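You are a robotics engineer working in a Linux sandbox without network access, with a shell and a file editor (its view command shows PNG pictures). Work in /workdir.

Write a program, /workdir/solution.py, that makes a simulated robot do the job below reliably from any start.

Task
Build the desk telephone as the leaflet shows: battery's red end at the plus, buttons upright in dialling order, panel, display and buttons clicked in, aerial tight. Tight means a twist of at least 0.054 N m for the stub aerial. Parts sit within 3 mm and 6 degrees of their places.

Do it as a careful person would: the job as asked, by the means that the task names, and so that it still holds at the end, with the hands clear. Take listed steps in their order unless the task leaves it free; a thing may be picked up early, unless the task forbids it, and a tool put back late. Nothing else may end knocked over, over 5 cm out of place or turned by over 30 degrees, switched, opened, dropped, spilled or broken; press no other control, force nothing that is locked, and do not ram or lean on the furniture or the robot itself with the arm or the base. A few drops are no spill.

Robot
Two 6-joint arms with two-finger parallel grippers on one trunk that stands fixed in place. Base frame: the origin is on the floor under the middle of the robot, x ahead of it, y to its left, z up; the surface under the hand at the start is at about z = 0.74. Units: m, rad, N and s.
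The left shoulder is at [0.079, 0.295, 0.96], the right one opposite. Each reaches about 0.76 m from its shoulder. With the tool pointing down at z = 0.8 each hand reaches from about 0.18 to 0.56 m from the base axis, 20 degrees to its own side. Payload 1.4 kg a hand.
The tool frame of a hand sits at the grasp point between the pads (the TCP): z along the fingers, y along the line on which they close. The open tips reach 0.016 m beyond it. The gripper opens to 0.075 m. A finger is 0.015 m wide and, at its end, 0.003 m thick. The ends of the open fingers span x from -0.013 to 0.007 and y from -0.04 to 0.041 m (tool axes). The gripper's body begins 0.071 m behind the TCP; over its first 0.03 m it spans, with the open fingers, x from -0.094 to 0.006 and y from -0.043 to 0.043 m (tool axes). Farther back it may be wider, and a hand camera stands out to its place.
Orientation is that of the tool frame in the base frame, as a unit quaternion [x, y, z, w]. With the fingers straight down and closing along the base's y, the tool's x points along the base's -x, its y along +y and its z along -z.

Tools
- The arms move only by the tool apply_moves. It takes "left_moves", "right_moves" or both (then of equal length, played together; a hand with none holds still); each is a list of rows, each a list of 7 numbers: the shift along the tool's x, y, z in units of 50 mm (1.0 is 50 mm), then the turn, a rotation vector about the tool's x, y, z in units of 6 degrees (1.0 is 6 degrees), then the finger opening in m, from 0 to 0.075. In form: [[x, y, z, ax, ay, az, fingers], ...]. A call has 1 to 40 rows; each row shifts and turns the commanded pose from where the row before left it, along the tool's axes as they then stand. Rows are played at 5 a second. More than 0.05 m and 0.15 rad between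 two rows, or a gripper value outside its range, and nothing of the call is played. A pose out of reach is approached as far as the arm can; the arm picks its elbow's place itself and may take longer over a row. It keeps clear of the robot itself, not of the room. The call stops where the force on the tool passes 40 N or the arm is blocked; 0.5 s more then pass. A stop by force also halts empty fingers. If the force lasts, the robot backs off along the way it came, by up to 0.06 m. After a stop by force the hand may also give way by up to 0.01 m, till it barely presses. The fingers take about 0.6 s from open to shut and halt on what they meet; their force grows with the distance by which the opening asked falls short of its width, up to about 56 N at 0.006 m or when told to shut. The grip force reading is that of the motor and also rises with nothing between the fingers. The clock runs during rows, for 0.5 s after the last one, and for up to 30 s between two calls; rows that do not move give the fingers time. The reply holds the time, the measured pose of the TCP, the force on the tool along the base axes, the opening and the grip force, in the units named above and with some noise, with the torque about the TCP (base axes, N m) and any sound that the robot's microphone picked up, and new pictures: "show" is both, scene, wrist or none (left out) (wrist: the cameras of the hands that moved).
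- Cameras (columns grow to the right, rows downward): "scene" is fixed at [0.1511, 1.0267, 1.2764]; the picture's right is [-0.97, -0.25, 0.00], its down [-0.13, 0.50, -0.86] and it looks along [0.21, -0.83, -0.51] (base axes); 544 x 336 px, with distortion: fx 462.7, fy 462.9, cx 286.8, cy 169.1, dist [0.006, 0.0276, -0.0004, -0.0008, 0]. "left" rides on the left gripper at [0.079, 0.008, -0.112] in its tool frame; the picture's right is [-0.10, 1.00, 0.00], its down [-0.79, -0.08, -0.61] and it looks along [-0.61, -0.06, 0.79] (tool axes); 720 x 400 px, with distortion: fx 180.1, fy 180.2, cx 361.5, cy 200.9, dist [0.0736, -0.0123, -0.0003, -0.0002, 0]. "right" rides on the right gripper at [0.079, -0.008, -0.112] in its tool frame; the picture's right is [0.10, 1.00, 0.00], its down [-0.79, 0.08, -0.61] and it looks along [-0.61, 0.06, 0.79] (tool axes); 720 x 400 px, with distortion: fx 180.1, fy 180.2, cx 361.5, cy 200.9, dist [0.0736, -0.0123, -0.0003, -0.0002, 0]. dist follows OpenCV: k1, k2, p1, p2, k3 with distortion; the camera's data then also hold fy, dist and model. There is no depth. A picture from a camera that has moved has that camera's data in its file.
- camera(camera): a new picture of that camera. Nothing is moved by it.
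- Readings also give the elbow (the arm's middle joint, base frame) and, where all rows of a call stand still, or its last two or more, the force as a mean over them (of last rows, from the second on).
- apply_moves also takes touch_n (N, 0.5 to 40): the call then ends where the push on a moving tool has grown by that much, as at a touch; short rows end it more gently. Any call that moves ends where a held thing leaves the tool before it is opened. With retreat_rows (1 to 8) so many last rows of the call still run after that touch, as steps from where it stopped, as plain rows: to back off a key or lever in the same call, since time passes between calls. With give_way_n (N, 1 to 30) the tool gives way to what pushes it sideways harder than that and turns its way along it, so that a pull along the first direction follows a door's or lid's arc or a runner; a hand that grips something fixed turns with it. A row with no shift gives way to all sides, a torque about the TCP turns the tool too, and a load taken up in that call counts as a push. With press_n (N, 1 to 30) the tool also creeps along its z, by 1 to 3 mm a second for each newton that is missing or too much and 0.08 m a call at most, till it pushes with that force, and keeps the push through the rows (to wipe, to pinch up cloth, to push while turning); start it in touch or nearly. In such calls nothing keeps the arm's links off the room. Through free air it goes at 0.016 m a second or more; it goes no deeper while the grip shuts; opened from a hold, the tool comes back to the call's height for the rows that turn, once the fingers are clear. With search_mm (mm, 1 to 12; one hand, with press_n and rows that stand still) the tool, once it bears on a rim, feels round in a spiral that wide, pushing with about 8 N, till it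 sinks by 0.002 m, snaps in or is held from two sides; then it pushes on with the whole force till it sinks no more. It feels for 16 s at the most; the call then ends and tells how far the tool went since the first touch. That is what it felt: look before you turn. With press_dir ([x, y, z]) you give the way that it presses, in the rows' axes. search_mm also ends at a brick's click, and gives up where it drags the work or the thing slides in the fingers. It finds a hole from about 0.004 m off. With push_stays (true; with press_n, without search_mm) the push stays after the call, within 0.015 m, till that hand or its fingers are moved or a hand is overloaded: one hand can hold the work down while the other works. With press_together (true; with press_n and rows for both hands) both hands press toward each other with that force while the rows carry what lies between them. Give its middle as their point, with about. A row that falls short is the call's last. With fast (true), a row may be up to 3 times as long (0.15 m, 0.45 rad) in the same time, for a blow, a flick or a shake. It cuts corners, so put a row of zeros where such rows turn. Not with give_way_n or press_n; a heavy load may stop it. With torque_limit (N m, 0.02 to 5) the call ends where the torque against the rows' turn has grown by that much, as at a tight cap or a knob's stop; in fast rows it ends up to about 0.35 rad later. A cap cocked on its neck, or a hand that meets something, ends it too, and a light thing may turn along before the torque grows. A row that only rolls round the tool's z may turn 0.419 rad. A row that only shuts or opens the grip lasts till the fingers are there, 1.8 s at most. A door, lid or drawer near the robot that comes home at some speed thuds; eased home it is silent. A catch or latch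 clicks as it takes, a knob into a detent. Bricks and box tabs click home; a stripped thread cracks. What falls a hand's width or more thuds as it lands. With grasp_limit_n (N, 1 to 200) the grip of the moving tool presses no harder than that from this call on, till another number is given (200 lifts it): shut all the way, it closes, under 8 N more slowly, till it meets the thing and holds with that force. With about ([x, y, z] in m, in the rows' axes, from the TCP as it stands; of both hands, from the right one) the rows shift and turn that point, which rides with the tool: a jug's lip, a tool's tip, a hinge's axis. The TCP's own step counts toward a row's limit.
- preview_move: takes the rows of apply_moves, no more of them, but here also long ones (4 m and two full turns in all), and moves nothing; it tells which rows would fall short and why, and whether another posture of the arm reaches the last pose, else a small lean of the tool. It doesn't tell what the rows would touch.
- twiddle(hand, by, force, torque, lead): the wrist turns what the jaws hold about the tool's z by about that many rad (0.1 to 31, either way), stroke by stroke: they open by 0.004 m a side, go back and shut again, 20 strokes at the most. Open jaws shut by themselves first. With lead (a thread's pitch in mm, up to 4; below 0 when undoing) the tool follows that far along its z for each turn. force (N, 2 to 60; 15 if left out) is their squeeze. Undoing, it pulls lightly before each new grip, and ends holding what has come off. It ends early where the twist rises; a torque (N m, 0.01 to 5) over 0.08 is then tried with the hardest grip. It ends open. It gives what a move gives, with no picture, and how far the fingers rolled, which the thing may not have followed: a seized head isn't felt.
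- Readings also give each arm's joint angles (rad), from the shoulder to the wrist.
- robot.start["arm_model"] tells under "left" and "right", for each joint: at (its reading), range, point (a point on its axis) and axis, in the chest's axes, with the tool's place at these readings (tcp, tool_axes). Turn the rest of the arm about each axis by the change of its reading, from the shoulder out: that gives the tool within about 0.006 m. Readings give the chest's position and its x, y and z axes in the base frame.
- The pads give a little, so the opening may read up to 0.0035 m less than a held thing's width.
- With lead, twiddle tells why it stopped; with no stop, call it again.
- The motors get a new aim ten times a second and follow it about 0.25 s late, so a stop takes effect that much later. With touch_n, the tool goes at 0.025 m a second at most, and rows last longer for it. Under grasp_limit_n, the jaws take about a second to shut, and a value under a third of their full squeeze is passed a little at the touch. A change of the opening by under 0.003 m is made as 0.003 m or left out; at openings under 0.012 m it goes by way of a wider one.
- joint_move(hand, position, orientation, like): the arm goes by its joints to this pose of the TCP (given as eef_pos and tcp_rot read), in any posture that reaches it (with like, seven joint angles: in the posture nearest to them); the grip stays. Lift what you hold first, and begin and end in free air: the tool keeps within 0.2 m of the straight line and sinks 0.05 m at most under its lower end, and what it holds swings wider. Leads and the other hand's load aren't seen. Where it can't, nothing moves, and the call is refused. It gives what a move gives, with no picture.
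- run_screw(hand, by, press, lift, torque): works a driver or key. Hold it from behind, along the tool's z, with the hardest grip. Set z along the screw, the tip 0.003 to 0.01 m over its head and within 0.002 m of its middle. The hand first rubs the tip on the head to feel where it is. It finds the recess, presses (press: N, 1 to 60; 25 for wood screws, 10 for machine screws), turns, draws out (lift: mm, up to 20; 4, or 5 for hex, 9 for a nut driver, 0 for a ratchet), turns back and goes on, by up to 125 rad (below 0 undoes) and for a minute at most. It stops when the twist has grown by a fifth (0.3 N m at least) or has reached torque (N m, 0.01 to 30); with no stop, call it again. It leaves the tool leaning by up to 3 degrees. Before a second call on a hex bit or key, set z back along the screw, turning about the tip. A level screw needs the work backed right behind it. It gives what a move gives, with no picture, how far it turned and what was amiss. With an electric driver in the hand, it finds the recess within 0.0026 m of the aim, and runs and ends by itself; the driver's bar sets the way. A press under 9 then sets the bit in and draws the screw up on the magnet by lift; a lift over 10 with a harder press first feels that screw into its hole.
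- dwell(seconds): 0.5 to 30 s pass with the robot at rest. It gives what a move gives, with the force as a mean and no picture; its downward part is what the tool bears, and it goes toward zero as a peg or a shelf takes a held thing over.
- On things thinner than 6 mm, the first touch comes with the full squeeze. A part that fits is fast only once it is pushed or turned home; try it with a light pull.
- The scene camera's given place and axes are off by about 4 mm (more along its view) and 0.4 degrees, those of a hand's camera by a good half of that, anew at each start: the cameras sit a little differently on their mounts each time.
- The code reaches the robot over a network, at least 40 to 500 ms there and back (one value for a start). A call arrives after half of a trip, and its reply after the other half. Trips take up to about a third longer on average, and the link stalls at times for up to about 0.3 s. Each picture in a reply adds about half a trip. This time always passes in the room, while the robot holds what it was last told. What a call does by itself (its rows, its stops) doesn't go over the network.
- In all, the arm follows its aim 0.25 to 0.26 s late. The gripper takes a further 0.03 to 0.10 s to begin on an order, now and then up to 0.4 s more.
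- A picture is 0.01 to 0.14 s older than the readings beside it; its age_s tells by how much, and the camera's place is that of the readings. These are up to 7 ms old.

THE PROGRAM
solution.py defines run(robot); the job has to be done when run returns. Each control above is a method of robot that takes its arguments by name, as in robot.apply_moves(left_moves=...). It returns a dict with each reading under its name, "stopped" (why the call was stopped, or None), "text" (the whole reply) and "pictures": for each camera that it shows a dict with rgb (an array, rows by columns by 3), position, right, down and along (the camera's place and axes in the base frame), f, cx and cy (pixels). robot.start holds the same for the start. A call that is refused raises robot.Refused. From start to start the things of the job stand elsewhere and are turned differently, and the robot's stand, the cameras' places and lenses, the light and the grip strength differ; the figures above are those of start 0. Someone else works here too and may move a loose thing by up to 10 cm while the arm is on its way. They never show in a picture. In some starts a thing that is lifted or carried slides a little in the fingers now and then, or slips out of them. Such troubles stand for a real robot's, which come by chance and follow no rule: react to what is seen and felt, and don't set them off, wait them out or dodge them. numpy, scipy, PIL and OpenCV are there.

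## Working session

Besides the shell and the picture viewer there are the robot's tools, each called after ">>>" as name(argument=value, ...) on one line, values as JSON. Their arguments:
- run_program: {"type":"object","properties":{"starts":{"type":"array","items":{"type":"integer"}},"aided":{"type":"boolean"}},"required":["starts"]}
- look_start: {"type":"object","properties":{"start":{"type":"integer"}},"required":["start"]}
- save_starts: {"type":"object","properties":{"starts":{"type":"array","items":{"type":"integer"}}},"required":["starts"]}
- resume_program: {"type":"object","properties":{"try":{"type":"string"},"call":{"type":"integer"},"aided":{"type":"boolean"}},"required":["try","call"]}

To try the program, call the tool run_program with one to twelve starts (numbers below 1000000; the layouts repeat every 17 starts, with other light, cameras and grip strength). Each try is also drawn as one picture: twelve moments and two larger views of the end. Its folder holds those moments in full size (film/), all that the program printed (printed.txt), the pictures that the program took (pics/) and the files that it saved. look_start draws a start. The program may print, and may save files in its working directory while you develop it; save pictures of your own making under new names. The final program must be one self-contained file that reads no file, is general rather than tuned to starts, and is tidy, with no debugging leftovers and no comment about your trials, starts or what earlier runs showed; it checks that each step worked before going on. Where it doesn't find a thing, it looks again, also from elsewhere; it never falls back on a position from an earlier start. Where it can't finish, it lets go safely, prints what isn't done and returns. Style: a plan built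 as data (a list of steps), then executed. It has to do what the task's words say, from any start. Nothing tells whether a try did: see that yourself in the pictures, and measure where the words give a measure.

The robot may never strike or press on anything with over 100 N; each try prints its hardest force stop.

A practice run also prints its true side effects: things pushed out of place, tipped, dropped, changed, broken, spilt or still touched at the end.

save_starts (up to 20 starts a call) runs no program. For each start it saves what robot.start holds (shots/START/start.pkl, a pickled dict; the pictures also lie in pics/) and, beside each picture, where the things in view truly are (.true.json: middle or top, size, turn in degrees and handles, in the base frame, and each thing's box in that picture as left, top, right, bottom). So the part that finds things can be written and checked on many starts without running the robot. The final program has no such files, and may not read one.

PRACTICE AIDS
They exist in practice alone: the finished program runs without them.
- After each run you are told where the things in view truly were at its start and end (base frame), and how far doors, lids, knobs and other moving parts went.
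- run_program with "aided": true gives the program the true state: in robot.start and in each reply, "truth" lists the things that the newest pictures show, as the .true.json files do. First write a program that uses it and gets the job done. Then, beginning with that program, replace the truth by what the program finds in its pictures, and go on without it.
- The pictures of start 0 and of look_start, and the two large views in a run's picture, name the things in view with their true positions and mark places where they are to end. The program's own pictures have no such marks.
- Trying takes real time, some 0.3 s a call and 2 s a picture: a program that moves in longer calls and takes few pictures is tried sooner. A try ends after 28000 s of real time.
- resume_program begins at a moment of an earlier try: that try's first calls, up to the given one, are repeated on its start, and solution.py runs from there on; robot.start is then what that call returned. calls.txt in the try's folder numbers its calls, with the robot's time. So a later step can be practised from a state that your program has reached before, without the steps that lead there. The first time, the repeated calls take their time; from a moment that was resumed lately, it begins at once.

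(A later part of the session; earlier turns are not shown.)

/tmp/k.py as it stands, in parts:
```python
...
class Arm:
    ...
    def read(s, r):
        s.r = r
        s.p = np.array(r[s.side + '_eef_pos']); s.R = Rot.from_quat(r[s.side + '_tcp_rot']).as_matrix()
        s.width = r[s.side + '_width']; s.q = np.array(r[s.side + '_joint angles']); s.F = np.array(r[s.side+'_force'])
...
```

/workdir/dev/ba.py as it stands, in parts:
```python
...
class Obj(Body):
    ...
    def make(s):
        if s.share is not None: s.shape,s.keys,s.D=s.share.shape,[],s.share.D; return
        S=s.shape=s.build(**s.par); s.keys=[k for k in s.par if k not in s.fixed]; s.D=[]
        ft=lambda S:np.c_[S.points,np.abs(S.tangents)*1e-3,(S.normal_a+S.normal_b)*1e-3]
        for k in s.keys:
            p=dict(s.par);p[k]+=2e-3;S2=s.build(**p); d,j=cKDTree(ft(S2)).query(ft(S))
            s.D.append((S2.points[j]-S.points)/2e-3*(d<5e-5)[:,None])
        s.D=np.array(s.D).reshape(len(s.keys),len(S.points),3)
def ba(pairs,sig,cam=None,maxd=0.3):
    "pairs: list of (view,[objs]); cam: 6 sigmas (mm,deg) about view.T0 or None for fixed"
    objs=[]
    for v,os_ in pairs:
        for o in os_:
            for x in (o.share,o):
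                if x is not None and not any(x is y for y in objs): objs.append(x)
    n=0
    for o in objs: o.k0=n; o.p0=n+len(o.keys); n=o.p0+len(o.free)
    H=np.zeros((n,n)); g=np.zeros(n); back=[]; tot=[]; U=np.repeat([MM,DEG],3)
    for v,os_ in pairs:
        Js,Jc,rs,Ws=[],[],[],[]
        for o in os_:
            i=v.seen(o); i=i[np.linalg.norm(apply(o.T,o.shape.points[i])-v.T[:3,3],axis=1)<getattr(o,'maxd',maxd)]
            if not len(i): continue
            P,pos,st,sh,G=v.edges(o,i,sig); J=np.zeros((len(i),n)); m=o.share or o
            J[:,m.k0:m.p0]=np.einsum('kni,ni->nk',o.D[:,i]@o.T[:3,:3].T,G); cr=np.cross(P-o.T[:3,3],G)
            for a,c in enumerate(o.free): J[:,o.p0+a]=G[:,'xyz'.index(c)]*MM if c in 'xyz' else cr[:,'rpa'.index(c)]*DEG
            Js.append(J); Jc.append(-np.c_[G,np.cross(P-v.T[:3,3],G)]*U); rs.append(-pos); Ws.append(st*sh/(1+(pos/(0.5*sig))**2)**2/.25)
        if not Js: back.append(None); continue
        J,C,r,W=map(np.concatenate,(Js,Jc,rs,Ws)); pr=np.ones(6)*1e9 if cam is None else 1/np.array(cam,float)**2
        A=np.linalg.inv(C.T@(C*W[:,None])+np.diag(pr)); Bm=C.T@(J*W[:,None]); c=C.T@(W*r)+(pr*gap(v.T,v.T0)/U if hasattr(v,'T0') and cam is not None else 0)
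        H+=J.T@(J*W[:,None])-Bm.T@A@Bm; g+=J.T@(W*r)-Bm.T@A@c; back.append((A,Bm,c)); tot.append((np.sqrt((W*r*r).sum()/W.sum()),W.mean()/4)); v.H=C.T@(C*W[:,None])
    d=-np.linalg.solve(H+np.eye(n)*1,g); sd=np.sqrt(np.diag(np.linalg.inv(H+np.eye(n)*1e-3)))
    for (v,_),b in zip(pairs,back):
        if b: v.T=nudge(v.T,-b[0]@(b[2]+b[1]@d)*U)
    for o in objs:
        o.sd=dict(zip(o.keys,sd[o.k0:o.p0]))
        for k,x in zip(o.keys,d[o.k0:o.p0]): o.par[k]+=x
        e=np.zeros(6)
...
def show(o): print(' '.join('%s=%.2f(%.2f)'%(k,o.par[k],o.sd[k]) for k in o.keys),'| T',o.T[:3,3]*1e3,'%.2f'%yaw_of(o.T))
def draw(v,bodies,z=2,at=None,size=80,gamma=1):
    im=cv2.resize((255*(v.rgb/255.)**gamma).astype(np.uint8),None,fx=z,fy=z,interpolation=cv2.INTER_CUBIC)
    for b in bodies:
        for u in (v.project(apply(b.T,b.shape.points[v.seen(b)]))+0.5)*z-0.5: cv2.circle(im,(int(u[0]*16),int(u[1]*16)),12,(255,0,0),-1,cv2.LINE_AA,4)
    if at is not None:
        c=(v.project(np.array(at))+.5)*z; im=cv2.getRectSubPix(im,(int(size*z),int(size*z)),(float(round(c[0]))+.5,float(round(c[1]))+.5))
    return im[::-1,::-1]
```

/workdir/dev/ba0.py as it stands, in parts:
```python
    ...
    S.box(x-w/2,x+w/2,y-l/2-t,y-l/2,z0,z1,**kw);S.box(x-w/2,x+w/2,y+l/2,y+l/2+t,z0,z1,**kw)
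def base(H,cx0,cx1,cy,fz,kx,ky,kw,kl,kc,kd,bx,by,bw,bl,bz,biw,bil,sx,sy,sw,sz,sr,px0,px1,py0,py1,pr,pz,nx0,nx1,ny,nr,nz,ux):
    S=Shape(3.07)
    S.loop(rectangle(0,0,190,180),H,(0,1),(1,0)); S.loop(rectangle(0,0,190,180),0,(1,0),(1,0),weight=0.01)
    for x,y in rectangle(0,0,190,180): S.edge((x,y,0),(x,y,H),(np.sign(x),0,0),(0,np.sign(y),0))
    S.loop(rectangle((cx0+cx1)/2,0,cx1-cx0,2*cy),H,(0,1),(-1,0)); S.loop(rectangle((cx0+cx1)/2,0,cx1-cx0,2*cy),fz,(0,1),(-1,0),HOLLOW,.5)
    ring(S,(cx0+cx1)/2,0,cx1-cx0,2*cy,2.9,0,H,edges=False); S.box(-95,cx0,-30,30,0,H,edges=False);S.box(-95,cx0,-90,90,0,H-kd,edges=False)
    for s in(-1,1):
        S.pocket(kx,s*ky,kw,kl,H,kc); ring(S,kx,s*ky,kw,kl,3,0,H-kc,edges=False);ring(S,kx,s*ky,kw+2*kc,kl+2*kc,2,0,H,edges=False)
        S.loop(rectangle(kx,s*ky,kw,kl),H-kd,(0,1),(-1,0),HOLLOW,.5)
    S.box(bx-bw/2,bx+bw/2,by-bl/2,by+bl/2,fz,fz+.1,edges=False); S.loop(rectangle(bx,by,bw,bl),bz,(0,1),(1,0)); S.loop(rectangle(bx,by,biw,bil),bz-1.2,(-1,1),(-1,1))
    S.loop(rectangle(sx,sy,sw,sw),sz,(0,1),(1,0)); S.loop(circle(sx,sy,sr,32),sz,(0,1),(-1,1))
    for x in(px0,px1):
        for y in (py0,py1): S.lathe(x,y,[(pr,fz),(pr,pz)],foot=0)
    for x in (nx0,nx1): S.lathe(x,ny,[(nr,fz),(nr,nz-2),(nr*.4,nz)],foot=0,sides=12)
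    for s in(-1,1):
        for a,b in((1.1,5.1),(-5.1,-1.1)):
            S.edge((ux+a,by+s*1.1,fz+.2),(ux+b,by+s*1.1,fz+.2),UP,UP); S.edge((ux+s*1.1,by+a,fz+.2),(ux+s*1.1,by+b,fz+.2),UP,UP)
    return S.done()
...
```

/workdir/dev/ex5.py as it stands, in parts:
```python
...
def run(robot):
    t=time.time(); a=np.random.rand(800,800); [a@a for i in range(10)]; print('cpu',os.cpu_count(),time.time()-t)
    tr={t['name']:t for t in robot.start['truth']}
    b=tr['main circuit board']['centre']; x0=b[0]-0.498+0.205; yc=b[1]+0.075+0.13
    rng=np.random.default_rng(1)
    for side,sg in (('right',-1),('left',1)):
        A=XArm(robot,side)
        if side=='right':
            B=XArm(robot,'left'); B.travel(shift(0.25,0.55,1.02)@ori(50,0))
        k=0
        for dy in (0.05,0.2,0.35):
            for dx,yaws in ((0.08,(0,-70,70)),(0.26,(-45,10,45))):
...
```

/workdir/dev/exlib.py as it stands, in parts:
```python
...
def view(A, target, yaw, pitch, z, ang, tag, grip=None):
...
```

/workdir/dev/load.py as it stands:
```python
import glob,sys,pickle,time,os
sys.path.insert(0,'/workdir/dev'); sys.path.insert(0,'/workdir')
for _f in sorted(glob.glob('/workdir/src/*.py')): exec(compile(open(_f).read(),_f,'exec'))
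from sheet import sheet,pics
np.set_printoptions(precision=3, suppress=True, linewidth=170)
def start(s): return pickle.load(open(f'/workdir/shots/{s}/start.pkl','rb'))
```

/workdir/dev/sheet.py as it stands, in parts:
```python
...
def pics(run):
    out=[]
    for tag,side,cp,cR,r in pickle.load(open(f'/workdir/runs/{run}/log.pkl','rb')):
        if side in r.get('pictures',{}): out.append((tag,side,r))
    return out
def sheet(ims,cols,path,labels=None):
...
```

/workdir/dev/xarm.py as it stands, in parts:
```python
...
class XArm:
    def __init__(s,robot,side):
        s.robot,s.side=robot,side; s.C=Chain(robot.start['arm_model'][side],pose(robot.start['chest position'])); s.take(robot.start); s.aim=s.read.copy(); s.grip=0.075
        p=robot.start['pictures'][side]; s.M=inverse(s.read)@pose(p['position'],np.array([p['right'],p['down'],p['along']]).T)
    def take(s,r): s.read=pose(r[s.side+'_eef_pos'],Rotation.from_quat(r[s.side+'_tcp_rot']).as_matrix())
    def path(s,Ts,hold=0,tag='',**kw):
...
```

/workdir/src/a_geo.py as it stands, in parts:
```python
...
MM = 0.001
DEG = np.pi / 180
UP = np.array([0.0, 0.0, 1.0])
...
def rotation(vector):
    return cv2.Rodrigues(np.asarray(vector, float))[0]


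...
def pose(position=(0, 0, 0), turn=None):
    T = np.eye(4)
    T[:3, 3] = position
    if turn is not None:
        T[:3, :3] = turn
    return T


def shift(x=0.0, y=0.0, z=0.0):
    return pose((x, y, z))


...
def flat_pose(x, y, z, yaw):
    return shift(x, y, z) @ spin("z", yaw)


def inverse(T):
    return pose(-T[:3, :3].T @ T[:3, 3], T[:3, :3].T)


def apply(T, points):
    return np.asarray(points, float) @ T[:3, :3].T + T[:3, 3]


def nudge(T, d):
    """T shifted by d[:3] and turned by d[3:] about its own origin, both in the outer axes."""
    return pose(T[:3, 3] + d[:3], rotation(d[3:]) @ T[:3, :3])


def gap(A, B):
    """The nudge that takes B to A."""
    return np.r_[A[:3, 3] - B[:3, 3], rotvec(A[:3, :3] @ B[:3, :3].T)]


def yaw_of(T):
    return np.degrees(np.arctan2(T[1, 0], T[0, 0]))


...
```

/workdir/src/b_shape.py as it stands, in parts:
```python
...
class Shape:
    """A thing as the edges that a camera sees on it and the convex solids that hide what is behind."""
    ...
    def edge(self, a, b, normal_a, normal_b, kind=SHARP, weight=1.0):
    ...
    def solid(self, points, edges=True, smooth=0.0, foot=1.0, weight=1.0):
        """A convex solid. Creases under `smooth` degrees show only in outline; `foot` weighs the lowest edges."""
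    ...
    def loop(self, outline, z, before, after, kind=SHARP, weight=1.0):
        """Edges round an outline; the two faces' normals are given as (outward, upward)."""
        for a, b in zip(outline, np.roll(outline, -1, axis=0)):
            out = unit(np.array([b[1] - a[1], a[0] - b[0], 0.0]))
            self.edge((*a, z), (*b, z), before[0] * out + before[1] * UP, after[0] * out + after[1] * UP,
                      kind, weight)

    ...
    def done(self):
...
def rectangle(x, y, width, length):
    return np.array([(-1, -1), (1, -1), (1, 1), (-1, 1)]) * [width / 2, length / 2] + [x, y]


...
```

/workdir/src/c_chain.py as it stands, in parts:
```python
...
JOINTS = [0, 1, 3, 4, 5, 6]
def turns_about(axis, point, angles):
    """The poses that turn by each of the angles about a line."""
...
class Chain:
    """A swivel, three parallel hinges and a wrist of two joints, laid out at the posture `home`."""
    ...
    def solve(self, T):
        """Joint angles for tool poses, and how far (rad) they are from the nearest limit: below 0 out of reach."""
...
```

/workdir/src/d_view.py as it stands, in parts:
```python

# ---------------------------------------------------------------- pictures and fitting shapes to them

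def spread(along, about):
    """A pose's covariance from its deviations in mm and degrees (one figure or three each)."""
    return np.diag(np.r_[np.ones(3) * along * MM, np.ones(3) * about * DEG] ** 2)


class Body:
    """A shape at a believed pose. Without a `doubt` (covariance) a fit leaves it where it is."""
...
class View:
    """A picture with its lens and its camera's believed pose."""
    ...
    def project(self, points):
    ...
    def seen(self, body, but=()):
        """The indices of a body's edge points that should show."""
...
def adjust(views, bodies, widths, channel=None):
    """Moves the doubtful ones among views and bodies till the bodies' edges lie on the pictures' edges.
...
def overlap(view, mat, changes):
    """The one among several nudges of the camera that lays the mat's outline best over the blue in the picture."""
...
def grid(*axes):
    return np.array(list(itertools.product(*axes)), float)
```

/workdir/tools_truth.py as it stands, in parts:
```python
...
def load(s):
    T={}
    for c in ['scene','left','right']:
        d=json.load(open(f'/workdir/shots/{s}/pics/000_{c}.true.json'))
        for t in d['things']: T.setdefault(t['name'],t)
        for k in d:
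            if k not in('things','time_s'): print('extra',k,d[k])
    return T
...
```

View /tmp/s1.png

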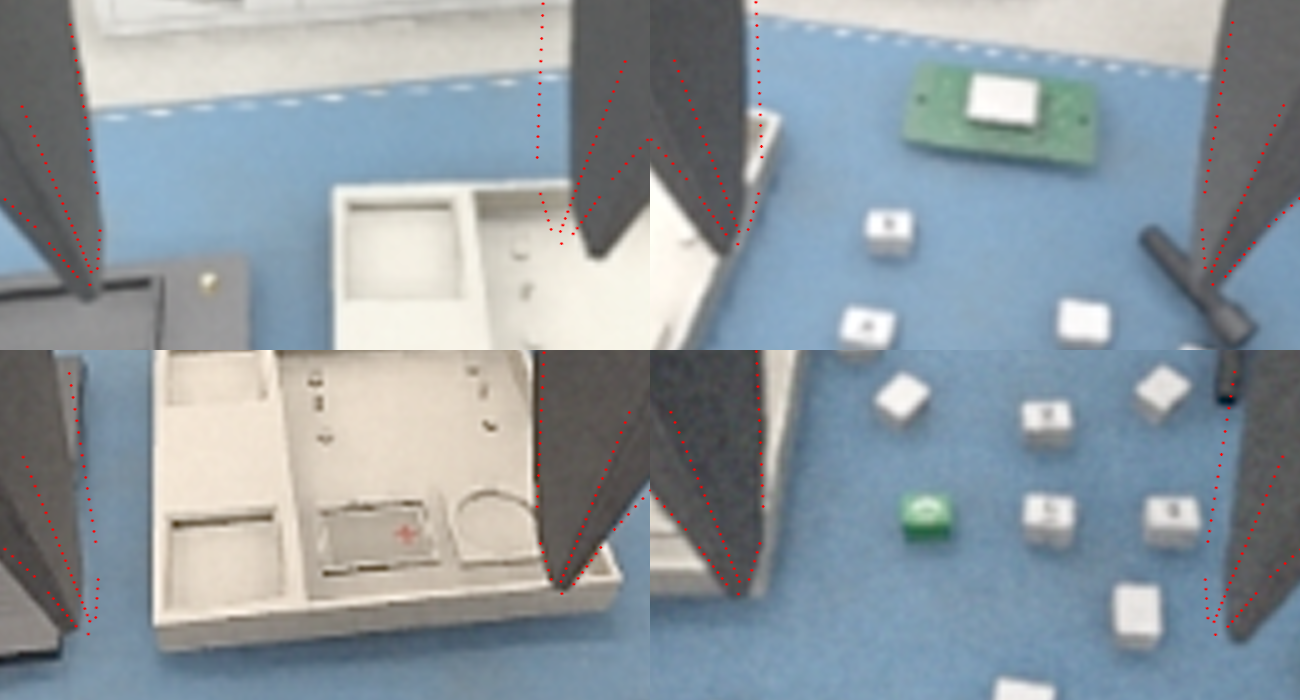

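```bash
cd /workdir; python - <<'E'
s=open('dev/ba.py').read()
s=s.replace("""    for v,os_ in pairs:
        Js,Jc,rs,Ws=[],[],[],[]
        for o in os_:
            i=v.seen(o);""","""    for v0,os_ in pairs:
        Js,Jc,rs,Ws=[],[],[],[]
        for o in os_:
            v=getattr(o,'view',v0); v.T=v0.T
            i=v.seen(o);""").replace("        if not Js: back.append(None); continue\n","        v=v0\n        if not Js: back.append(None); continue\n")
open('dev/ba.py','w').write(s)
E
cat > /tmp/a.py <<'E'
exec(open('/workdir/dev/ba.py').read())
def finger(xf,xb,t0,t1,t2,bs,zt,zk,y0,y1,r):
    S=Shape(2.03)
    S.edge((xf,t0,zt-1.5),(xf,t1,zk+1),(1,0,0),(1,0,0)); S.edge((xf,t1,zk),(xf,t2,-18),(1,0,0),(1,0,0))
    S.edge((xb-bs*3/30,y0,zt-3),(xb-bs,y1,zt-30),(0,-1,0),(0,-1,0))
    S.edge((xf,y0,zt-r),(xf,t0,zt-r),(1,0,0),(1,0,0),weight=3)
    S.edge((xf-1,y0,zt),(xb+2,y0,zt),(0,-1,0),(0,-1,0))
    S.box(-1,0,0,1,-80,-79,edges=False)
    return S.done()
FP=dict(xf=6.5,xb=-7,t0=2.5,t1=4.5,t2=10,bs=18,zt=16,zk=0,y0=0.5,y1=0.5,r=0)
def mk(r,side):
    v=View(r['pictures'][side]); tool=pose(r[side+'_eef_pos'],Rotation.from_quat(r[side+'_tcp_rot']).as_matrix()); v.T=inverse(tool)@v.read; v.w=r[side+'_width']; v.side=side; v.T0=v.T.copy(); return v
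F=Obj(finger,FP,np.eye(4),'',fixed=('zk','zt','r')); pairs=[]
def fo(v):
    o=[Obj(None,{},shift(0,sg*v.w/2,0)@np.diag([1,sg,1,1.]),'',share=F) for sg in (1,-1)]
    for x in o: x.view=v
    return o
for s in range(17):
    for side in ('left','right'):
        v=mk(start(s),side); o=fo(v)
        if s in (3,4,12,13):
            for t,sd,r in pics(f'007_start{s}'):
                if t=='finger' and sd==side and r[side+'_width']>0.01: o+=fo(mk(r,side))
        pairs.append((v,o))
F.keys=[];F.D=F.D[:0]; mk_=F.make; F.make=lambda:None
for v,o in pairs:
    for x in o: x.D=F.D
for sig in (6,6,4,3,2): ba(pairs,sig,(2.2,2.2,2.2,.25,.25,.25))
F.make=mk_;F.make()
for v,o in pairs:
    for x in o: x.make()
for sig in (2,2,1.5,1.5,1.2,1,1,1,1,1): t=ba(pairs,sig,(2.2,2.2,2.2,.25,.25,.25))
show(F); print(t.mean(0)); E=np.array([gap(v.T,v.T0) for v,o in pairs])/np.repeat([MM,DEG],3); print(E.mean(0),E.std(0)); print(E[::2].mean(0),E[1::2].mean(0)); print(E[[6,7,8,9,24,25,26,27]])
ims=[draw(v,o[:2],5,(0,0,0),130,.6) for v,o in pairs[:2]]+[draw(pairs[9][1][k].view,pairs[9][1][k:k+2],5,(0,0,0),130,.6) for k in (4,8)]
sheet([i[150:500] for i in ims],2,'/tmp/s1.png')
E
python /tmp/a.py
```

```text
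xf=6.37(0.39) xb=-6.12(0.43) t0=3.15(0.05) t1=5.36(0.04) t2=9.72(0.05) bs=24.93(0.48) y0=0.15(0.03) y1=0.87(0.06) | T [0. 0. 0.] 0.00
[0.159 0.707]
[-0.    -0.371  1.325  0.017  0.029 -0.032] [1.969 1.261 1.982 0.08  0.046 0.095]
[-0.225 -0.421  1.519  0.018  0.023 -0.034] [ 0.224 -0.322  1.13   0.017  0.034 -0.03 ]
[[ 0.512 -1.352  0.345  0.085 -0.026 -0.212]
 [ 2.806 -1.864  1.466  0.141  0.004 -0.117]
 [-3.441  0.006  3.163  0.009 -0.062 -0.09 ]
 [ 1.755 -0.648 -0.806 -0.039  0.075  0.078]
 [ 0.778 -1.756 -0.149  0.032  0.014 -0.131]
 [ 3.441 -1.636  0.721 -0.022  0.088  0.013]
 [ 1.567  0.346  1.038  0.207  0.013 -0.25 ]
 [ 2.007  1.309 -0.887 -0.206 -0.012  0.091]]
```

View /tmp/s1.png

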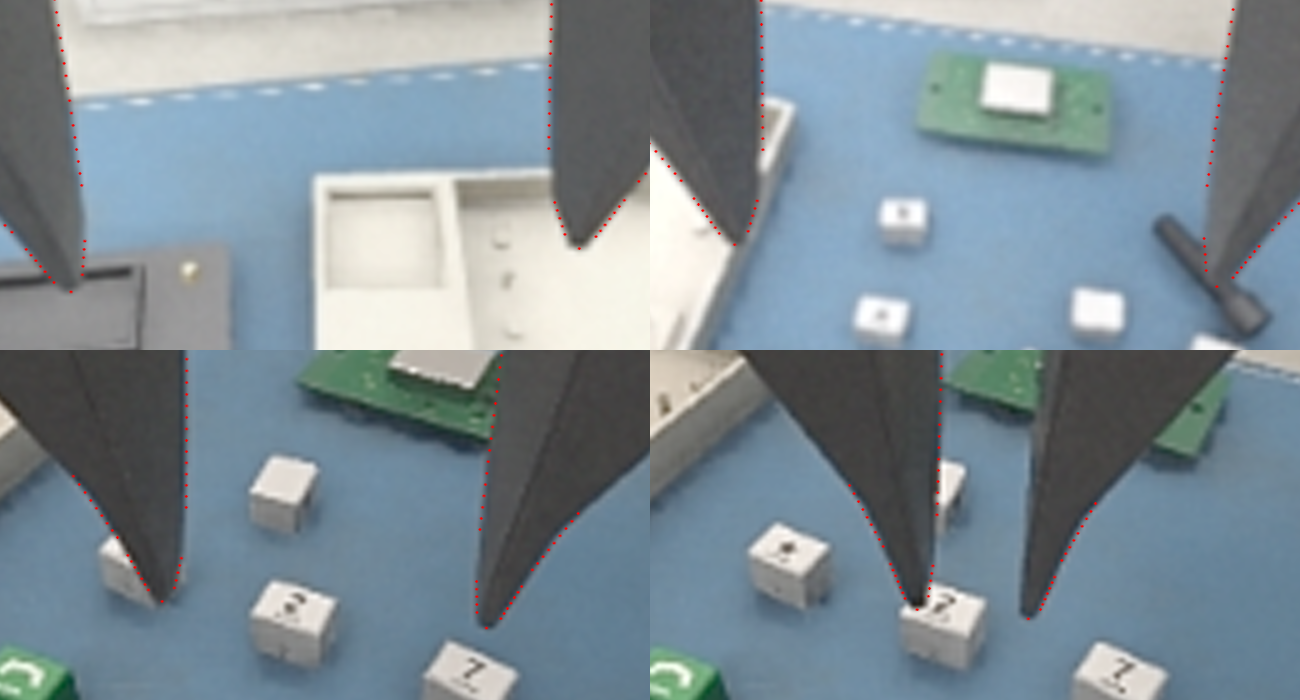

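```bash
cd /workdir; cat > src/e_hand.py <<'E'


# ---------------------------------------------------------------- the gripper (tool axes)

OPEN = 0.075
TIP = 0.015


@functools.lru_cache(maxsize=None)
def gripper(opening_mm):
    shape = Shape(2.0)
    sections = [(15, -6.5, 3.0), (-1, -20, 5.5), (-30, -46, 13), (-58, -92, 22)]
    for side in (-1, 1):
        def at(x, thickness, z):
            return x, side * (opening_mm / 2 + thickness), z

        for pair in zip(sections, sections[1:]):
            shape.solid([at(x, t, z) for z, back, thickness in pair for x in (back, 6.5) for t in (0, thickness)],
                        edges=False)
        front, inward = (1, 0, 0), (0, -side, 0)
        shape.edge(at(6.4, 3.15, 13.5), at(6.4, 5.36, 0), front, front)
        shape.edge(at(6.4, 5.36, -1), at(6.4, 9.72, -19), front, front)
        shape.edge(at(6.4, 0.15, 15), at(6.4, 3.15, 15), front, front, weight=3)
        shape.edge(at(5.4, 0.15, 15), at(-4.1, 0.15, 15), inward, inward)
        shape.edge(at(-8.6, 0.15, 12), at(-31, 0.87, -15), inward, inward)
    reach = max(44, opening_mm / 2 + 23)
    shape.box(-94, 7, -reach, reach, -72, -57, edges=False)
    shape.box(-94, 4, -46, 46, -95, -72, edges=False)
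    shape.box(-76, -12, -32, 32, -150, -95, edges=False)
    return shape.done()


def gripper_mask(view, tool, opening):
    """Where the hand's camera sees its own gripper."""
    mask = np.zeros_like(view.blocked)
    for corners in gripper(round(opening / MM)).corners:
        between = (corners[:, None] + corners).reshape(-1, 3) / 2
        cv2.fillConvexPoly(mask, cv2.convexHull(view.project(apply(tool, between)).round().astype(np.int32)), 1)
    mask[:5] = 1
    return cv2.dilate(mask, np.ones((5, 5), np.uint8))
E
cat > dev/models.py <<'E'
def mat(w,l,iw,il):
    S=Shape(8.03); S.box(-w/2,w/2,-l/2,l/2,-6,0,edges=False)
    S.loop(rectangle(0,0,w,l),0,(0,1),(1,0),ROUND,.5); S.loop(rectangle(0,0,w,l),-6,(0,-1),(1,0),ROUND,.2)
    S.loop(rectangle(0,0,iw,il),0,(0,1),(0,1),LINE)
    return S.done()
MP=dict(w=350,l=860,iw=338,il=848)
def ring(S,x,y,w,l,t,z0,z1,**kw):
    S.box(x-w/2-t,x-w/2,y-l/2-t,y+l/2+t,z0,z1,**kw);S.box(x+w/2,x+w/2+t,y-l/2-t,y+l/2+t,z0,z1,**kw)
    S.box(x-w/2,x+w/2,y-l/2-t,y-l/2,z0,z1,**kw);S.box(x-w/2,x+w/2,y+l/2,y+l/2+t,z0,z1,**kw)
def mkview(r,side):
    v=View(r['pictures'][side]); v.side=side; v.r=r
    if side!='scene':
        v.tool=pose(r[side+'_eef_pos'],Rotation.from_quat(r[side+'_tcp_rot']).as_matrix()); v.q=np.array(r[side+'_joint angles'])[JOINTS]
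        v.blocked=cv2.dilate(gripper_mask(v,v.tool,r[side+'_width']),np.ones((7,7),np.uint8))
    return v
def truth(s):
    from tools_truth import load
    return {n:flat_pose(*t['centre'][:2],t['foot_top_z'][0],t['yaw']) for n,t in load(s).items()}
E
python - <<'E'
s=open('/workdir/dev/ba0.py').read()
open('/workdir/dev/models.py','a').write(s[s.index('def base('):])
E
cat > /tmp/a.py <<'E'
exec(open('/workdir/dev/ba.py').read());exec(open('/workdir/dev/models.py').read())
ims=[]; MS=mat(**MP)
for s in range(17):
    S=start(s); v=mkview(S,'scene'); M=Body(MS,shift(0.45,0.05,0.746)); t=time.time()
    d=overlap(v,M,grid(np.arange(-.2,.2,.02),np.arange(-.25,.25,.02),[0],[0],[0],[0])); M.T=nudge(M.T,-d)
    M.doubt=spread([20,20,.01],[.01,.01,1]); v.doubt=spread(4,.4)
    adjust([v],[M],(6,4,3,2),lambda v:v.blue*300); sc=adjust([v],[M],(2,1.5,1))
    b=truth(s)['main circuit board'][:2,3]; out='%d %s %.1f %s'%(s,(M.T[:2,3]-b)*1e3,yaw_of(M.T),sc[0])
    if s in (0,5): ims.append(draw(v,[M],1)[::-1,::-1])
    M.doubt=None
    for side in ('left','right'):
        v=mkview(S,side); a=np.arange(-8,8.1,2)*DEG; v.T=nudge(v.T,overlap(v,M,grid([0],[0],[0],a,a,a)))
        v.doubt=spread(20,2); adjust([v],[M],(10,6,4,3,2),lambda v:v.blue*300); sc=adjust([v],[M],(2,1.5,1))
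        out+=' | %s %.2f'%((gap(v.T,v.read)/np.repeat([MM,DEG],3)).round(1),sc[0][0])
        if s in (0,5): im=draw(v,[M],1).copy(); im[cv2.Canny(v.blocked*255,10,20)[::-1,::-1]>0]=(0,255,0); ims.append(im)
    print(out,'%.1f'%(time.time()-t))
sheet([ims[i] for i in (0,3,1,4,2,5)],2,'/tmp/s1.png')
E
python /tmp/a.py
```

```text
0 [-117.604  202.76 ] -0.2 [0.62] | [11.4 -2.5 -0.4  2.2  2.3  1.4] 0.51 | [ 3.5 -5.   0.9 -3.2 -0.1  0.9] 0.50 0.5
1 [-119.294  200.203] -0.1 [0.471] | [ -8.2 -10.9  -6.1  -0.5  -3.2  -0.5] 0.63 | [ -4.6 -23.4   9.    2.2   1.5  -3.8] 0.43 0.4
2 [-112.631  195.688] 0.2 [0.537] | [ 2.8 -9.1  3.   2.2 -0.3  0.4] 0.38 | [  0.6 -13.3  -5.7   1.7  -2.4   2.1] 0.57 0.4
3 [-124.956  202.175] -0.3 [0.502] | [-20.8  -7.5  -8.   -2.4  -4.2  -0.8] 0.39 | [-16.6 -10.5 -11.6   2.3  -2.9  -0.7] 0.50 0.4
4 [-110.659  200.801] 0.3 [0.508] | [-0.4 -5.6 -8.5 -2.6 -2.8 -1.7] 0.54 | [ 1.9 -8.6 -2.1  0.4 -1.8  0.2] 0.51 0.4
5 [-116.631  217.206] 0.1 [0.312] | [ 2.8 16.4  1.  -0.3  0.9 -0.7] 0.39 | [ 6.  10.1  0.8  0.8  1.6 -0.8] 0.40 0.4
6 [-115.974  206.206] 0.2 [0.316] | [ 1.8 -0.3 -3.   0.7 -0.1  0.3] 0.48 | [-0.5  3.2 -8.2 -0.4 -1.9  2.4] 0.51 0.4
7 [-105.132  204.828] -0.3 [0.489] | [13.3  6.6 -1.9  1.3 -0.4 -3.8] 0.46 | [ 4.4 -7.6 -6.3  0.4 -2.8  0.7] 0.45 0.4
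8 [-115.376  207.155] -0.0 [0.435] | [-4.5 -7.6 -4.1  0.3 -3.3  1.7] 0.53 | [-5.4  2.  -2.5 -1.8 -3.2  2.6] 0.50 0.4
9 [-119.724  202.541] -0.1 [0.445] | [ 2.3 -4.5 -4.5  2.5 -0.4 -1.5] 0.49 | [ 4.3 -6.8 -1.2 -2.6  1.6  2.7] 0.48 0.4
10 [-118.887  205.968] 0.2 [0.443] | [ 0.1  1.2  5.5  0.4  0.6 -2.9] 0.53 | [-9.7  6.8 -2.9 -0.8 -3.4 -1.9] 0.50 0.4
11 [-109.777  211.356] 0.1 [0.556] | [ 0.8  3.6 -6.3 -0.5 -1.8  0.4] 0.46 | [ 7.4  7.2 -0.  -2.1 -0.8 -0.2] 0.48 0.4
12 [-112.313  206.492] -0.3 [0.526] | [10.7  2.9  4.4  1.7  2.3 -0.6] 0.39 | [ 8.4 -7.3 -1.2 -0.   2.4 -1.9] 0.45 0.4
13 [-116.023  204.106] -0.2 [0.465] | [-8.3 -0.3 -1.5 -3.6 -1.3 -1.2] 0.44 | [-3.9  1.3  0.4  0.4 -1.  -0.8] 0.52 0.4
14 [-107.374  203.61 ] -0.0 [0.579] | [19.7  8.8 -1.7  3.2  2.8 -1.1] 0.55 | [16.2 -1.2  3.2  0.1  2.4  0.2] 0.48 0.4
15 [-104.393  203.293] 0.2 [0.475] | [12.6 -1.9  1.1 -0.1  0.1  2.4] 0.56 | [ 9.2 -7.3 -4.7  1.4 -1.6  1.2] 0.63 0.4
16 [-115.581  208.407] -0.0 [0.457] | [-1.6  0.  -7.2  1.4 -2.6  2.3] 0.47 | [ 9.6 -2.4 -0.4 -3.   2.1  3.6] 0.63 0.4
```

View /tmp/s1.png

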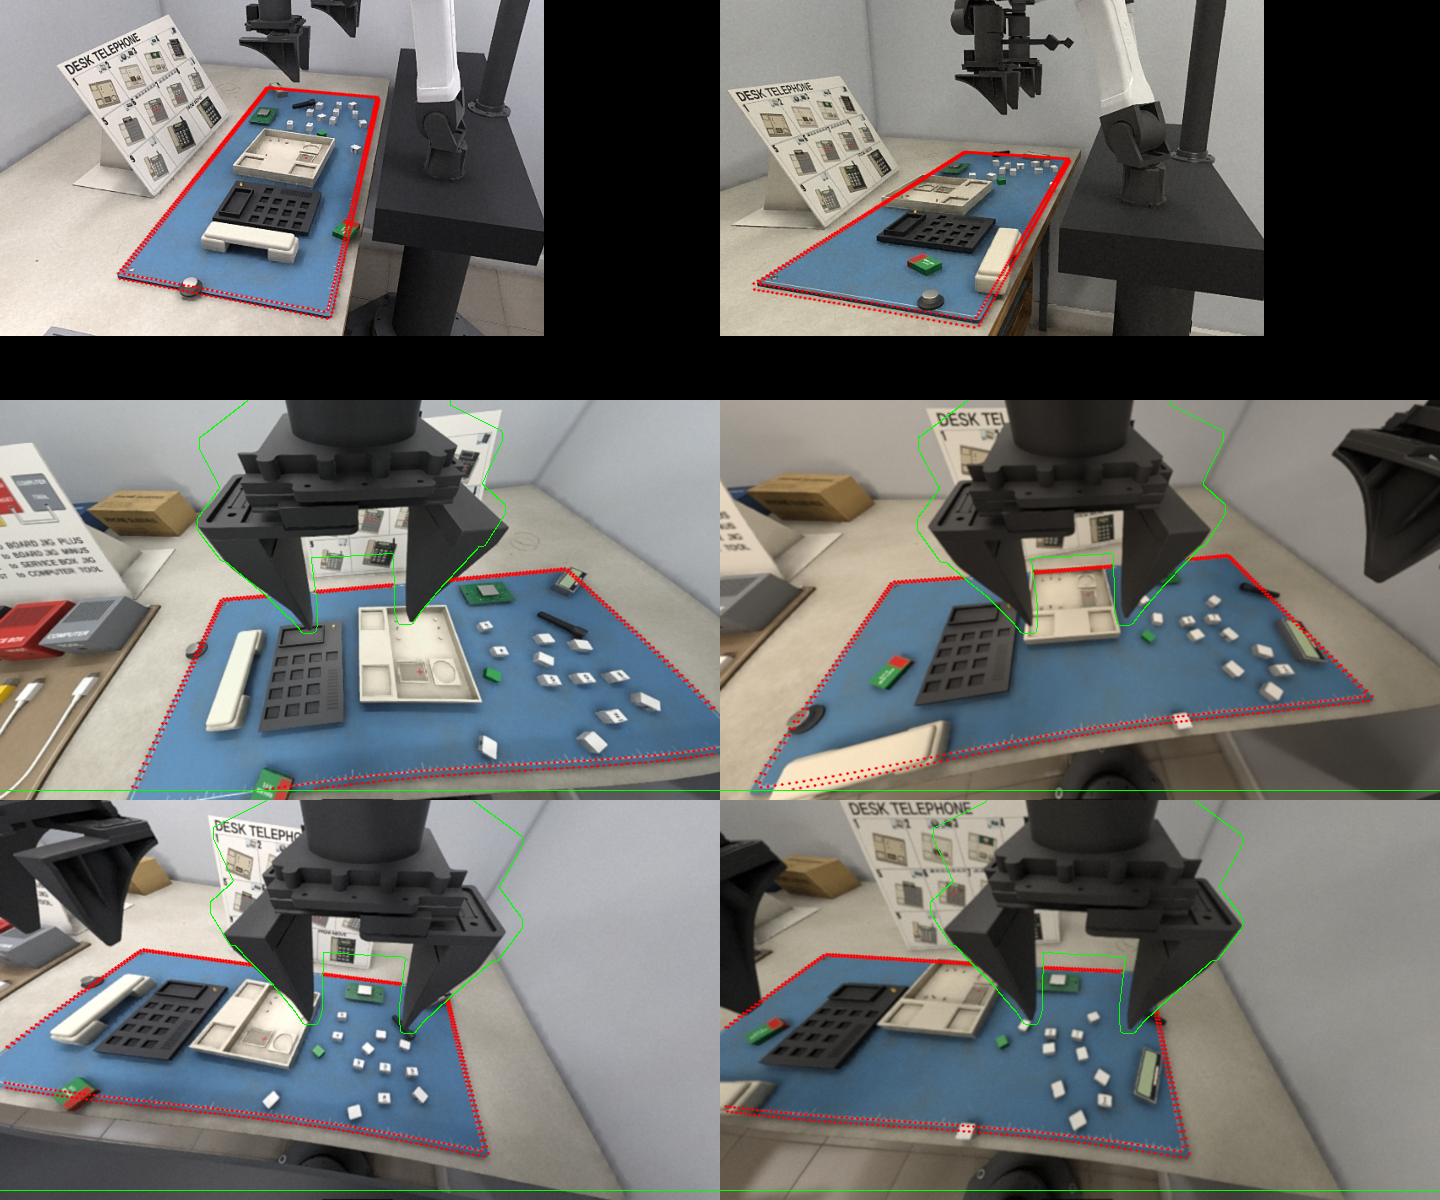

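```bash
cd /workdir; cat > src/f_calib.py <<'E'


# ---------------------------------------------------------------- where an arm truly is

class Calibration:
    """Learns from located pictures how an arm's true pose departs from its readings.

    Every link may sit a little askew and every joint gives under the weight beyond it. What is left
    over in the last picture is taken to hold for postures near that picture's.
    """

    noise = spread(0.6, 0.12)

    def __init__(self, chain):
        self.chain = chain
        self.pivots = np.vstack([chain.points, chain.tool[:3, 3]])
        links = [spread(15, 1.0)] + [spread(1.5, 0.25) for _ in range(5)] + [spread(4, 0.5)]
        for link, axis in zip(links, chain.axes):
            link[3:, 3:] += np.outer(axis, axis) * (2.5 * DEG) ** 2
        self.prior = block_diag(*links, np.diag(np.full(6, 0.02 ** 2)))
        self.values, self.covariance = np.zeros(len(self.prior)), self.prior
        self.sightings = []
        self.left_over = np.zeros(6), self.noise, chain.home

    def model(self, q):
        """The tool's poses for the postures q (n by 6), and their derivatives by the values."""
        chain = self.chain
        frames = np.array(chain.links(q)[1:])
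        places = np.einsum("jnab,jb->jna", frames[..., :3, :3], chain.points) + frames[..., :3, 3]
        axes = np.einsum("jnab,jb->jna", frames[..., :3, :3], chain.axes)
        hand = frames[5, :, :3, :3] @ (chain.wrist + chain.tool[:3, 3]) / 2 + frames[5, :, :3, 3]
        loads = np.array([sum(np.einsum("na,na->n", np.cross(mass - places[j], -UP), axes[j])
                              for mass in (places[2], places[3], hand)[np.clip(j - 1, 0, 2):]) for j in range(6)])
        F, stages = np.tile(np.eye(4), (len(q), 1, 1)), []
        for j, (pivot, error) in enumerate(zip(self.pivots, self.values[:42].reshape(7, 6))):
            stages.append((F[:, :3, :3], F[:, :3, :3] @ (pivot + error[:3]) + F[:, :3, 3]))
            F = F @ pose(pivot + error[:3], rotation(error[3:])) @ shift(*-pivot)
            if j < 6:
                F = F @ turns_about(chain.axes[j], pivot, q[:, j] - chain.home[j] + self.values[42 + j] * loads[j])
        T = F @ chain.tool
        J = np.zeros((len(q), 6, len(self.values)))
        for j, (turn, place) in enumerate(stages):
            J[:, :3, 6 * j:6 * j + 3] = J[:, 3:, 6 * j + 3:6 * j + 6] = turn
            J[:, :3, 6 * j + 3:6 * j + 6] = np.cross(turn, (T[:, :3, 3] - place)[:, :, None], axis=1)
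            if j < 6:
                J[:, :, 42 + j] = J[:, :, 6 * j + 3:6 * j + 6] @ chain.axes[j] * loads[j][:, None]
        return T, J

    def truth(self, read):
        """The true pose of the tool for a pose that is read, and its covariance."""
        q = self.chain.solve(read)[0]
        T, J = (item[0] for item in self.model(q[None]))
        rest, doubt, posture = self.left_over
        near = np.exp(-np.linalg.norm(q - posture) / 0.5)
        return nudge(T, near * rest), J @ self.covariance @ J.T + near ** 2 * doubt + (1.1 - near ** 2) * self.noise

    def reading(self, T):
        """The pose that is read when the tool truly is at T."""
        read = T
        for _ in range(4):
            read = T @ inverse(self.truth(read)[0]) @ read if False else read @ inverse(self.truth(read)[0]) @ T
        return read

    def learn(self, read, T, information):
        """Takes in that the tool was seen at T, as surely as the information matrix says."""
        weight = np.linalg.solve(np.eye(6) + information @ self.noise, information)
        self.sightings.append((self.chain.solve(read)[0], T, (weight + weight.T) / 2))
        postures, seen, weights = map(np.array, zip(*self.sightings))
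        stiffness = np.linalg.inv(self.prior)
        for step in range(4):
            poses, J = self.model(postures)
            errors = np.c_[seen[:, :3, 3] - poses[:, :3, 3],
                           Rotation.from_matrix(seen[:, :3, :3] @ poses[:, :3, :3].transpose(0, 2, 1)).as_rotvec()]
            misfit = np.einsum("na,nab,nb->n", errors, weights, errors)
            trusted = J.transpose(0, 2, 1) @ (weights / (1 + (step > 0) * misfit / 25)[:, None, None])
            if step < 3:
                self.covariance = np.linalg.inv(stiffness + (trusted @ J).sum(0))
                self.values += self.covariance @ (np.einsum("nka,na->k", trusted, errors) - stiffness @ self.values)
        gain = self.noise @ weights[-1]
        self.left_over = gain @ errors[-1], self.noise - gain @ self.noise, postures[-1]
        self.misfit = misfit
E
sed -i 's/read = T @ inverse(self.truth(read)\[0\]) @ read if False else read/read = read/' src/f_calib.py
cat > dev/track.py <<'E'
exec(open('/workdir/dev/ba.py').read());exec(open('/workdir/dev/models.py').read())
def carry(T_from,T_to):
    "maps a nudge about T_from to the nudge about T_to"
    A=np.eye(6); A[:3,3:]=-np.cross(np.eye(3),T_to[:3,3]-T_from[:3,3]); return A
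def track(s,P,MS,extra,verbose=True,matT=None):
    S=start(s); tr=truth(s); M=Body(MS,matT if matT is not None else shift(*(tr['main circuit board'][:2,3]+[-.114,.204]),0.746)); out={}
    for side in ('left','right'):
        C=Chain(S['arm_model'][side],pose(S['chest position'])); K=Calibration(C)
        Vs=[mkview(S,side)]+[mkview(r,sd) for t,sd,r in P if sd==side]
        given=inverse(Vs[0].tool)@Vs[0].read
        G=Body(gripper(75),np.eye(4),spread(2.2,.25)); FV=[]
        for v in [v for v in Vs if v.r[side+'_width']>.074][:6]:
            f=View(v.r['pictures'][side]); f.T=given; FV.append(f)
        sc=adjust(FV,[G],(6,4,3,2,1.5,1)); mount=inverse(G.T)@given
        if verbose: print(side,'fingers',sc[0],gap(G.T,np.eye(4))/np.repeat([MM,DEG],3))
        for k,v in enumerate(Vs):
            read=v.read@inverse(given); T,cov=K.truth(read); v.T=T0=T@mount; A=carry(T,v.T); v.doubt=A@cov@A.T
            v.blocked=gripper_mask(v,T,v.r[side+'_width']); v.blockers=extra
            if k==0: a=np.arange(-8,8.1,2)*DEG; v.T=nudge(v.T,overlap(v,M,grid([0],[0],[0],a,a,a))); T0=v.T
            px=np.sqrt(np.trace(v.doubt[3:,3:])+np.trace(v.doubt[:3,:3])/.25**2)*180
            if px>3:
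                adjust([v],[M],[w for w in (10,6,4,3,2) if w<max(px,2.5)],lambda v:v.blue*300)
            T1=v.T; things=[M]+[e for e in extra if k>3]
            for e in extra: e.doubt=spread([1,1,.01],[.01,.01,.5])
            sc=adjust([v],things,(2,1.5,1,1)); H=np.linalg.inv(v.sure)-np.linalg.inv(v.doubt)
            d=np.linalg.solve(H+np.linalg.inv(spread(100,20)),np.linalg.solve(v.doubt,gap(v.T,T1)))
            K.learn(read,nudge(v.T,d)@inverse(mount),A.T@H@A); v.read_tool=read; v.pred=T0
            if verbose>1: print(k,'%.1f'%px,sc[0].round(2),(gap(v.T,T0)/np.repeat([MM,DEG],3)).round(2),'%.1f'%K.misfit[-1])
        if verbose: print(K.misfit.round(0)); print(K.values[42:]*1e3)
        out[side]=(K,Vs,mount)
    return M,out
E
cat > /tmp/a.py <<'E'
exec(open('/workdir/dev/track.py').read())
BN=pickle.load(open('/tmp/BN.pkl','rb')); print(BN)
E
python /tmp/a.py | cut -c1-2500
```

```text
({'H': 24, 'cx0': np.float64(-33.77701977842928), 'cx1': np.float64(91.746423802092), 'cy': np.float64(86.72192392703388), 'fz': np.float64(4.987054906179115), 'kx': np.float64(-65.85300905103747), 'ky': np.float64(58.938222246931836), 'kw': np.float64(45.426430175935955), 'kl': np.float64(45.388136989807656), 'kc': np.float64(2.538008137442807), 'kd': np.float64(7.934455060747389), 'bx': np.float64(2.0322772902806743), 'by': np.float64(-41.950827795461294), 'bw': np.float64(51.99413274658937), 'bl': np.float64(37.920090394767726), 'bz': np.float64(9.081517382262824), 'biw': np.float64(46.76332238746352), 'bil': np.float64(32.84270197092465), 'sx': np.float64(57.91289169397904), 'sy': np.float64(-41.9085197444911), 'sw': np.float64(43.968389701476276), 'sz': np.float64(8.995923120609872), 'sr': np.float64(19.42205458640158), 'px0': np.float64(-12.914513264249502), 'px1': np.float64(70.92049372771775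), 'py0': np.float64(23.06579366516569), 'py1': np.float64(65.02745396690754), 'pr': np.float64(3.911318950548188), 'pz': np.float64(8.92347166130515), 'nx0': np.float64(-13.91260882789354), 'nx1': np.float64(71.91394445663916), 'ny': np.float64(43.9210151840631), 'nr': np.float64(2.0776944875439027), 'nz': np.float64(15.814214800497691), 'ux': np.float64(16.162547353362683)}, array([[-0.07 ,  0.998,  0.   ,  0.381],
       [-0.998, -0.07 ,  0.   ,  0.135],
       [ 0.   ,  0.   ,  1.   ,  0.746],
       [ 0.   ,  0.   ,  0.   ,  1.   ]]), {'H': np.float64(13.931191544399708), 'z0': np.float64(4.516765984463806), 'x0': np.float64(-49.9670830747033), 'dx': np.float64(31.966966724024658), 'y0': np.float64(13.92677323992805), 'dy': np.float64(26.95396036000706), 'pw': np.float64(20.51310122756953), 'pl': np.float64(14.536874929023064), 'pc': np.float64(1.203758610949687), 'pd': np.float64(6.7851788429705335), 'fx': np.float64(-13.400752775264625), 'fy': np.float64(56.54868067250868), 'fw': np.float64(87.5504814425166), 'fl': np.float64(40.738177498832876), 'fz': np.float64(24.507434719200965), 'fiw': np.float64(81.89378277431834), 'fil': np.float64(32.61357958668895), 'tx': np.float64(49.95821235324792), 'ty': np.float64(74.03312975971723), 'tr': np.float64(2.9576466563545862), 'tz': np.float64(20.954251282995177), 'gx0': 40, 'gx1': 57}, array([[ 0.004,  1.   ,  0.   ,  0.364],
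       [-1.   ,  0.004,  0.   ,  0.33 ],
       [ 0.   ,  0.   ,  1.   ,  0.746],
       [ 0.   ,  0.   ,  0.   ,  1.   ]]))
```

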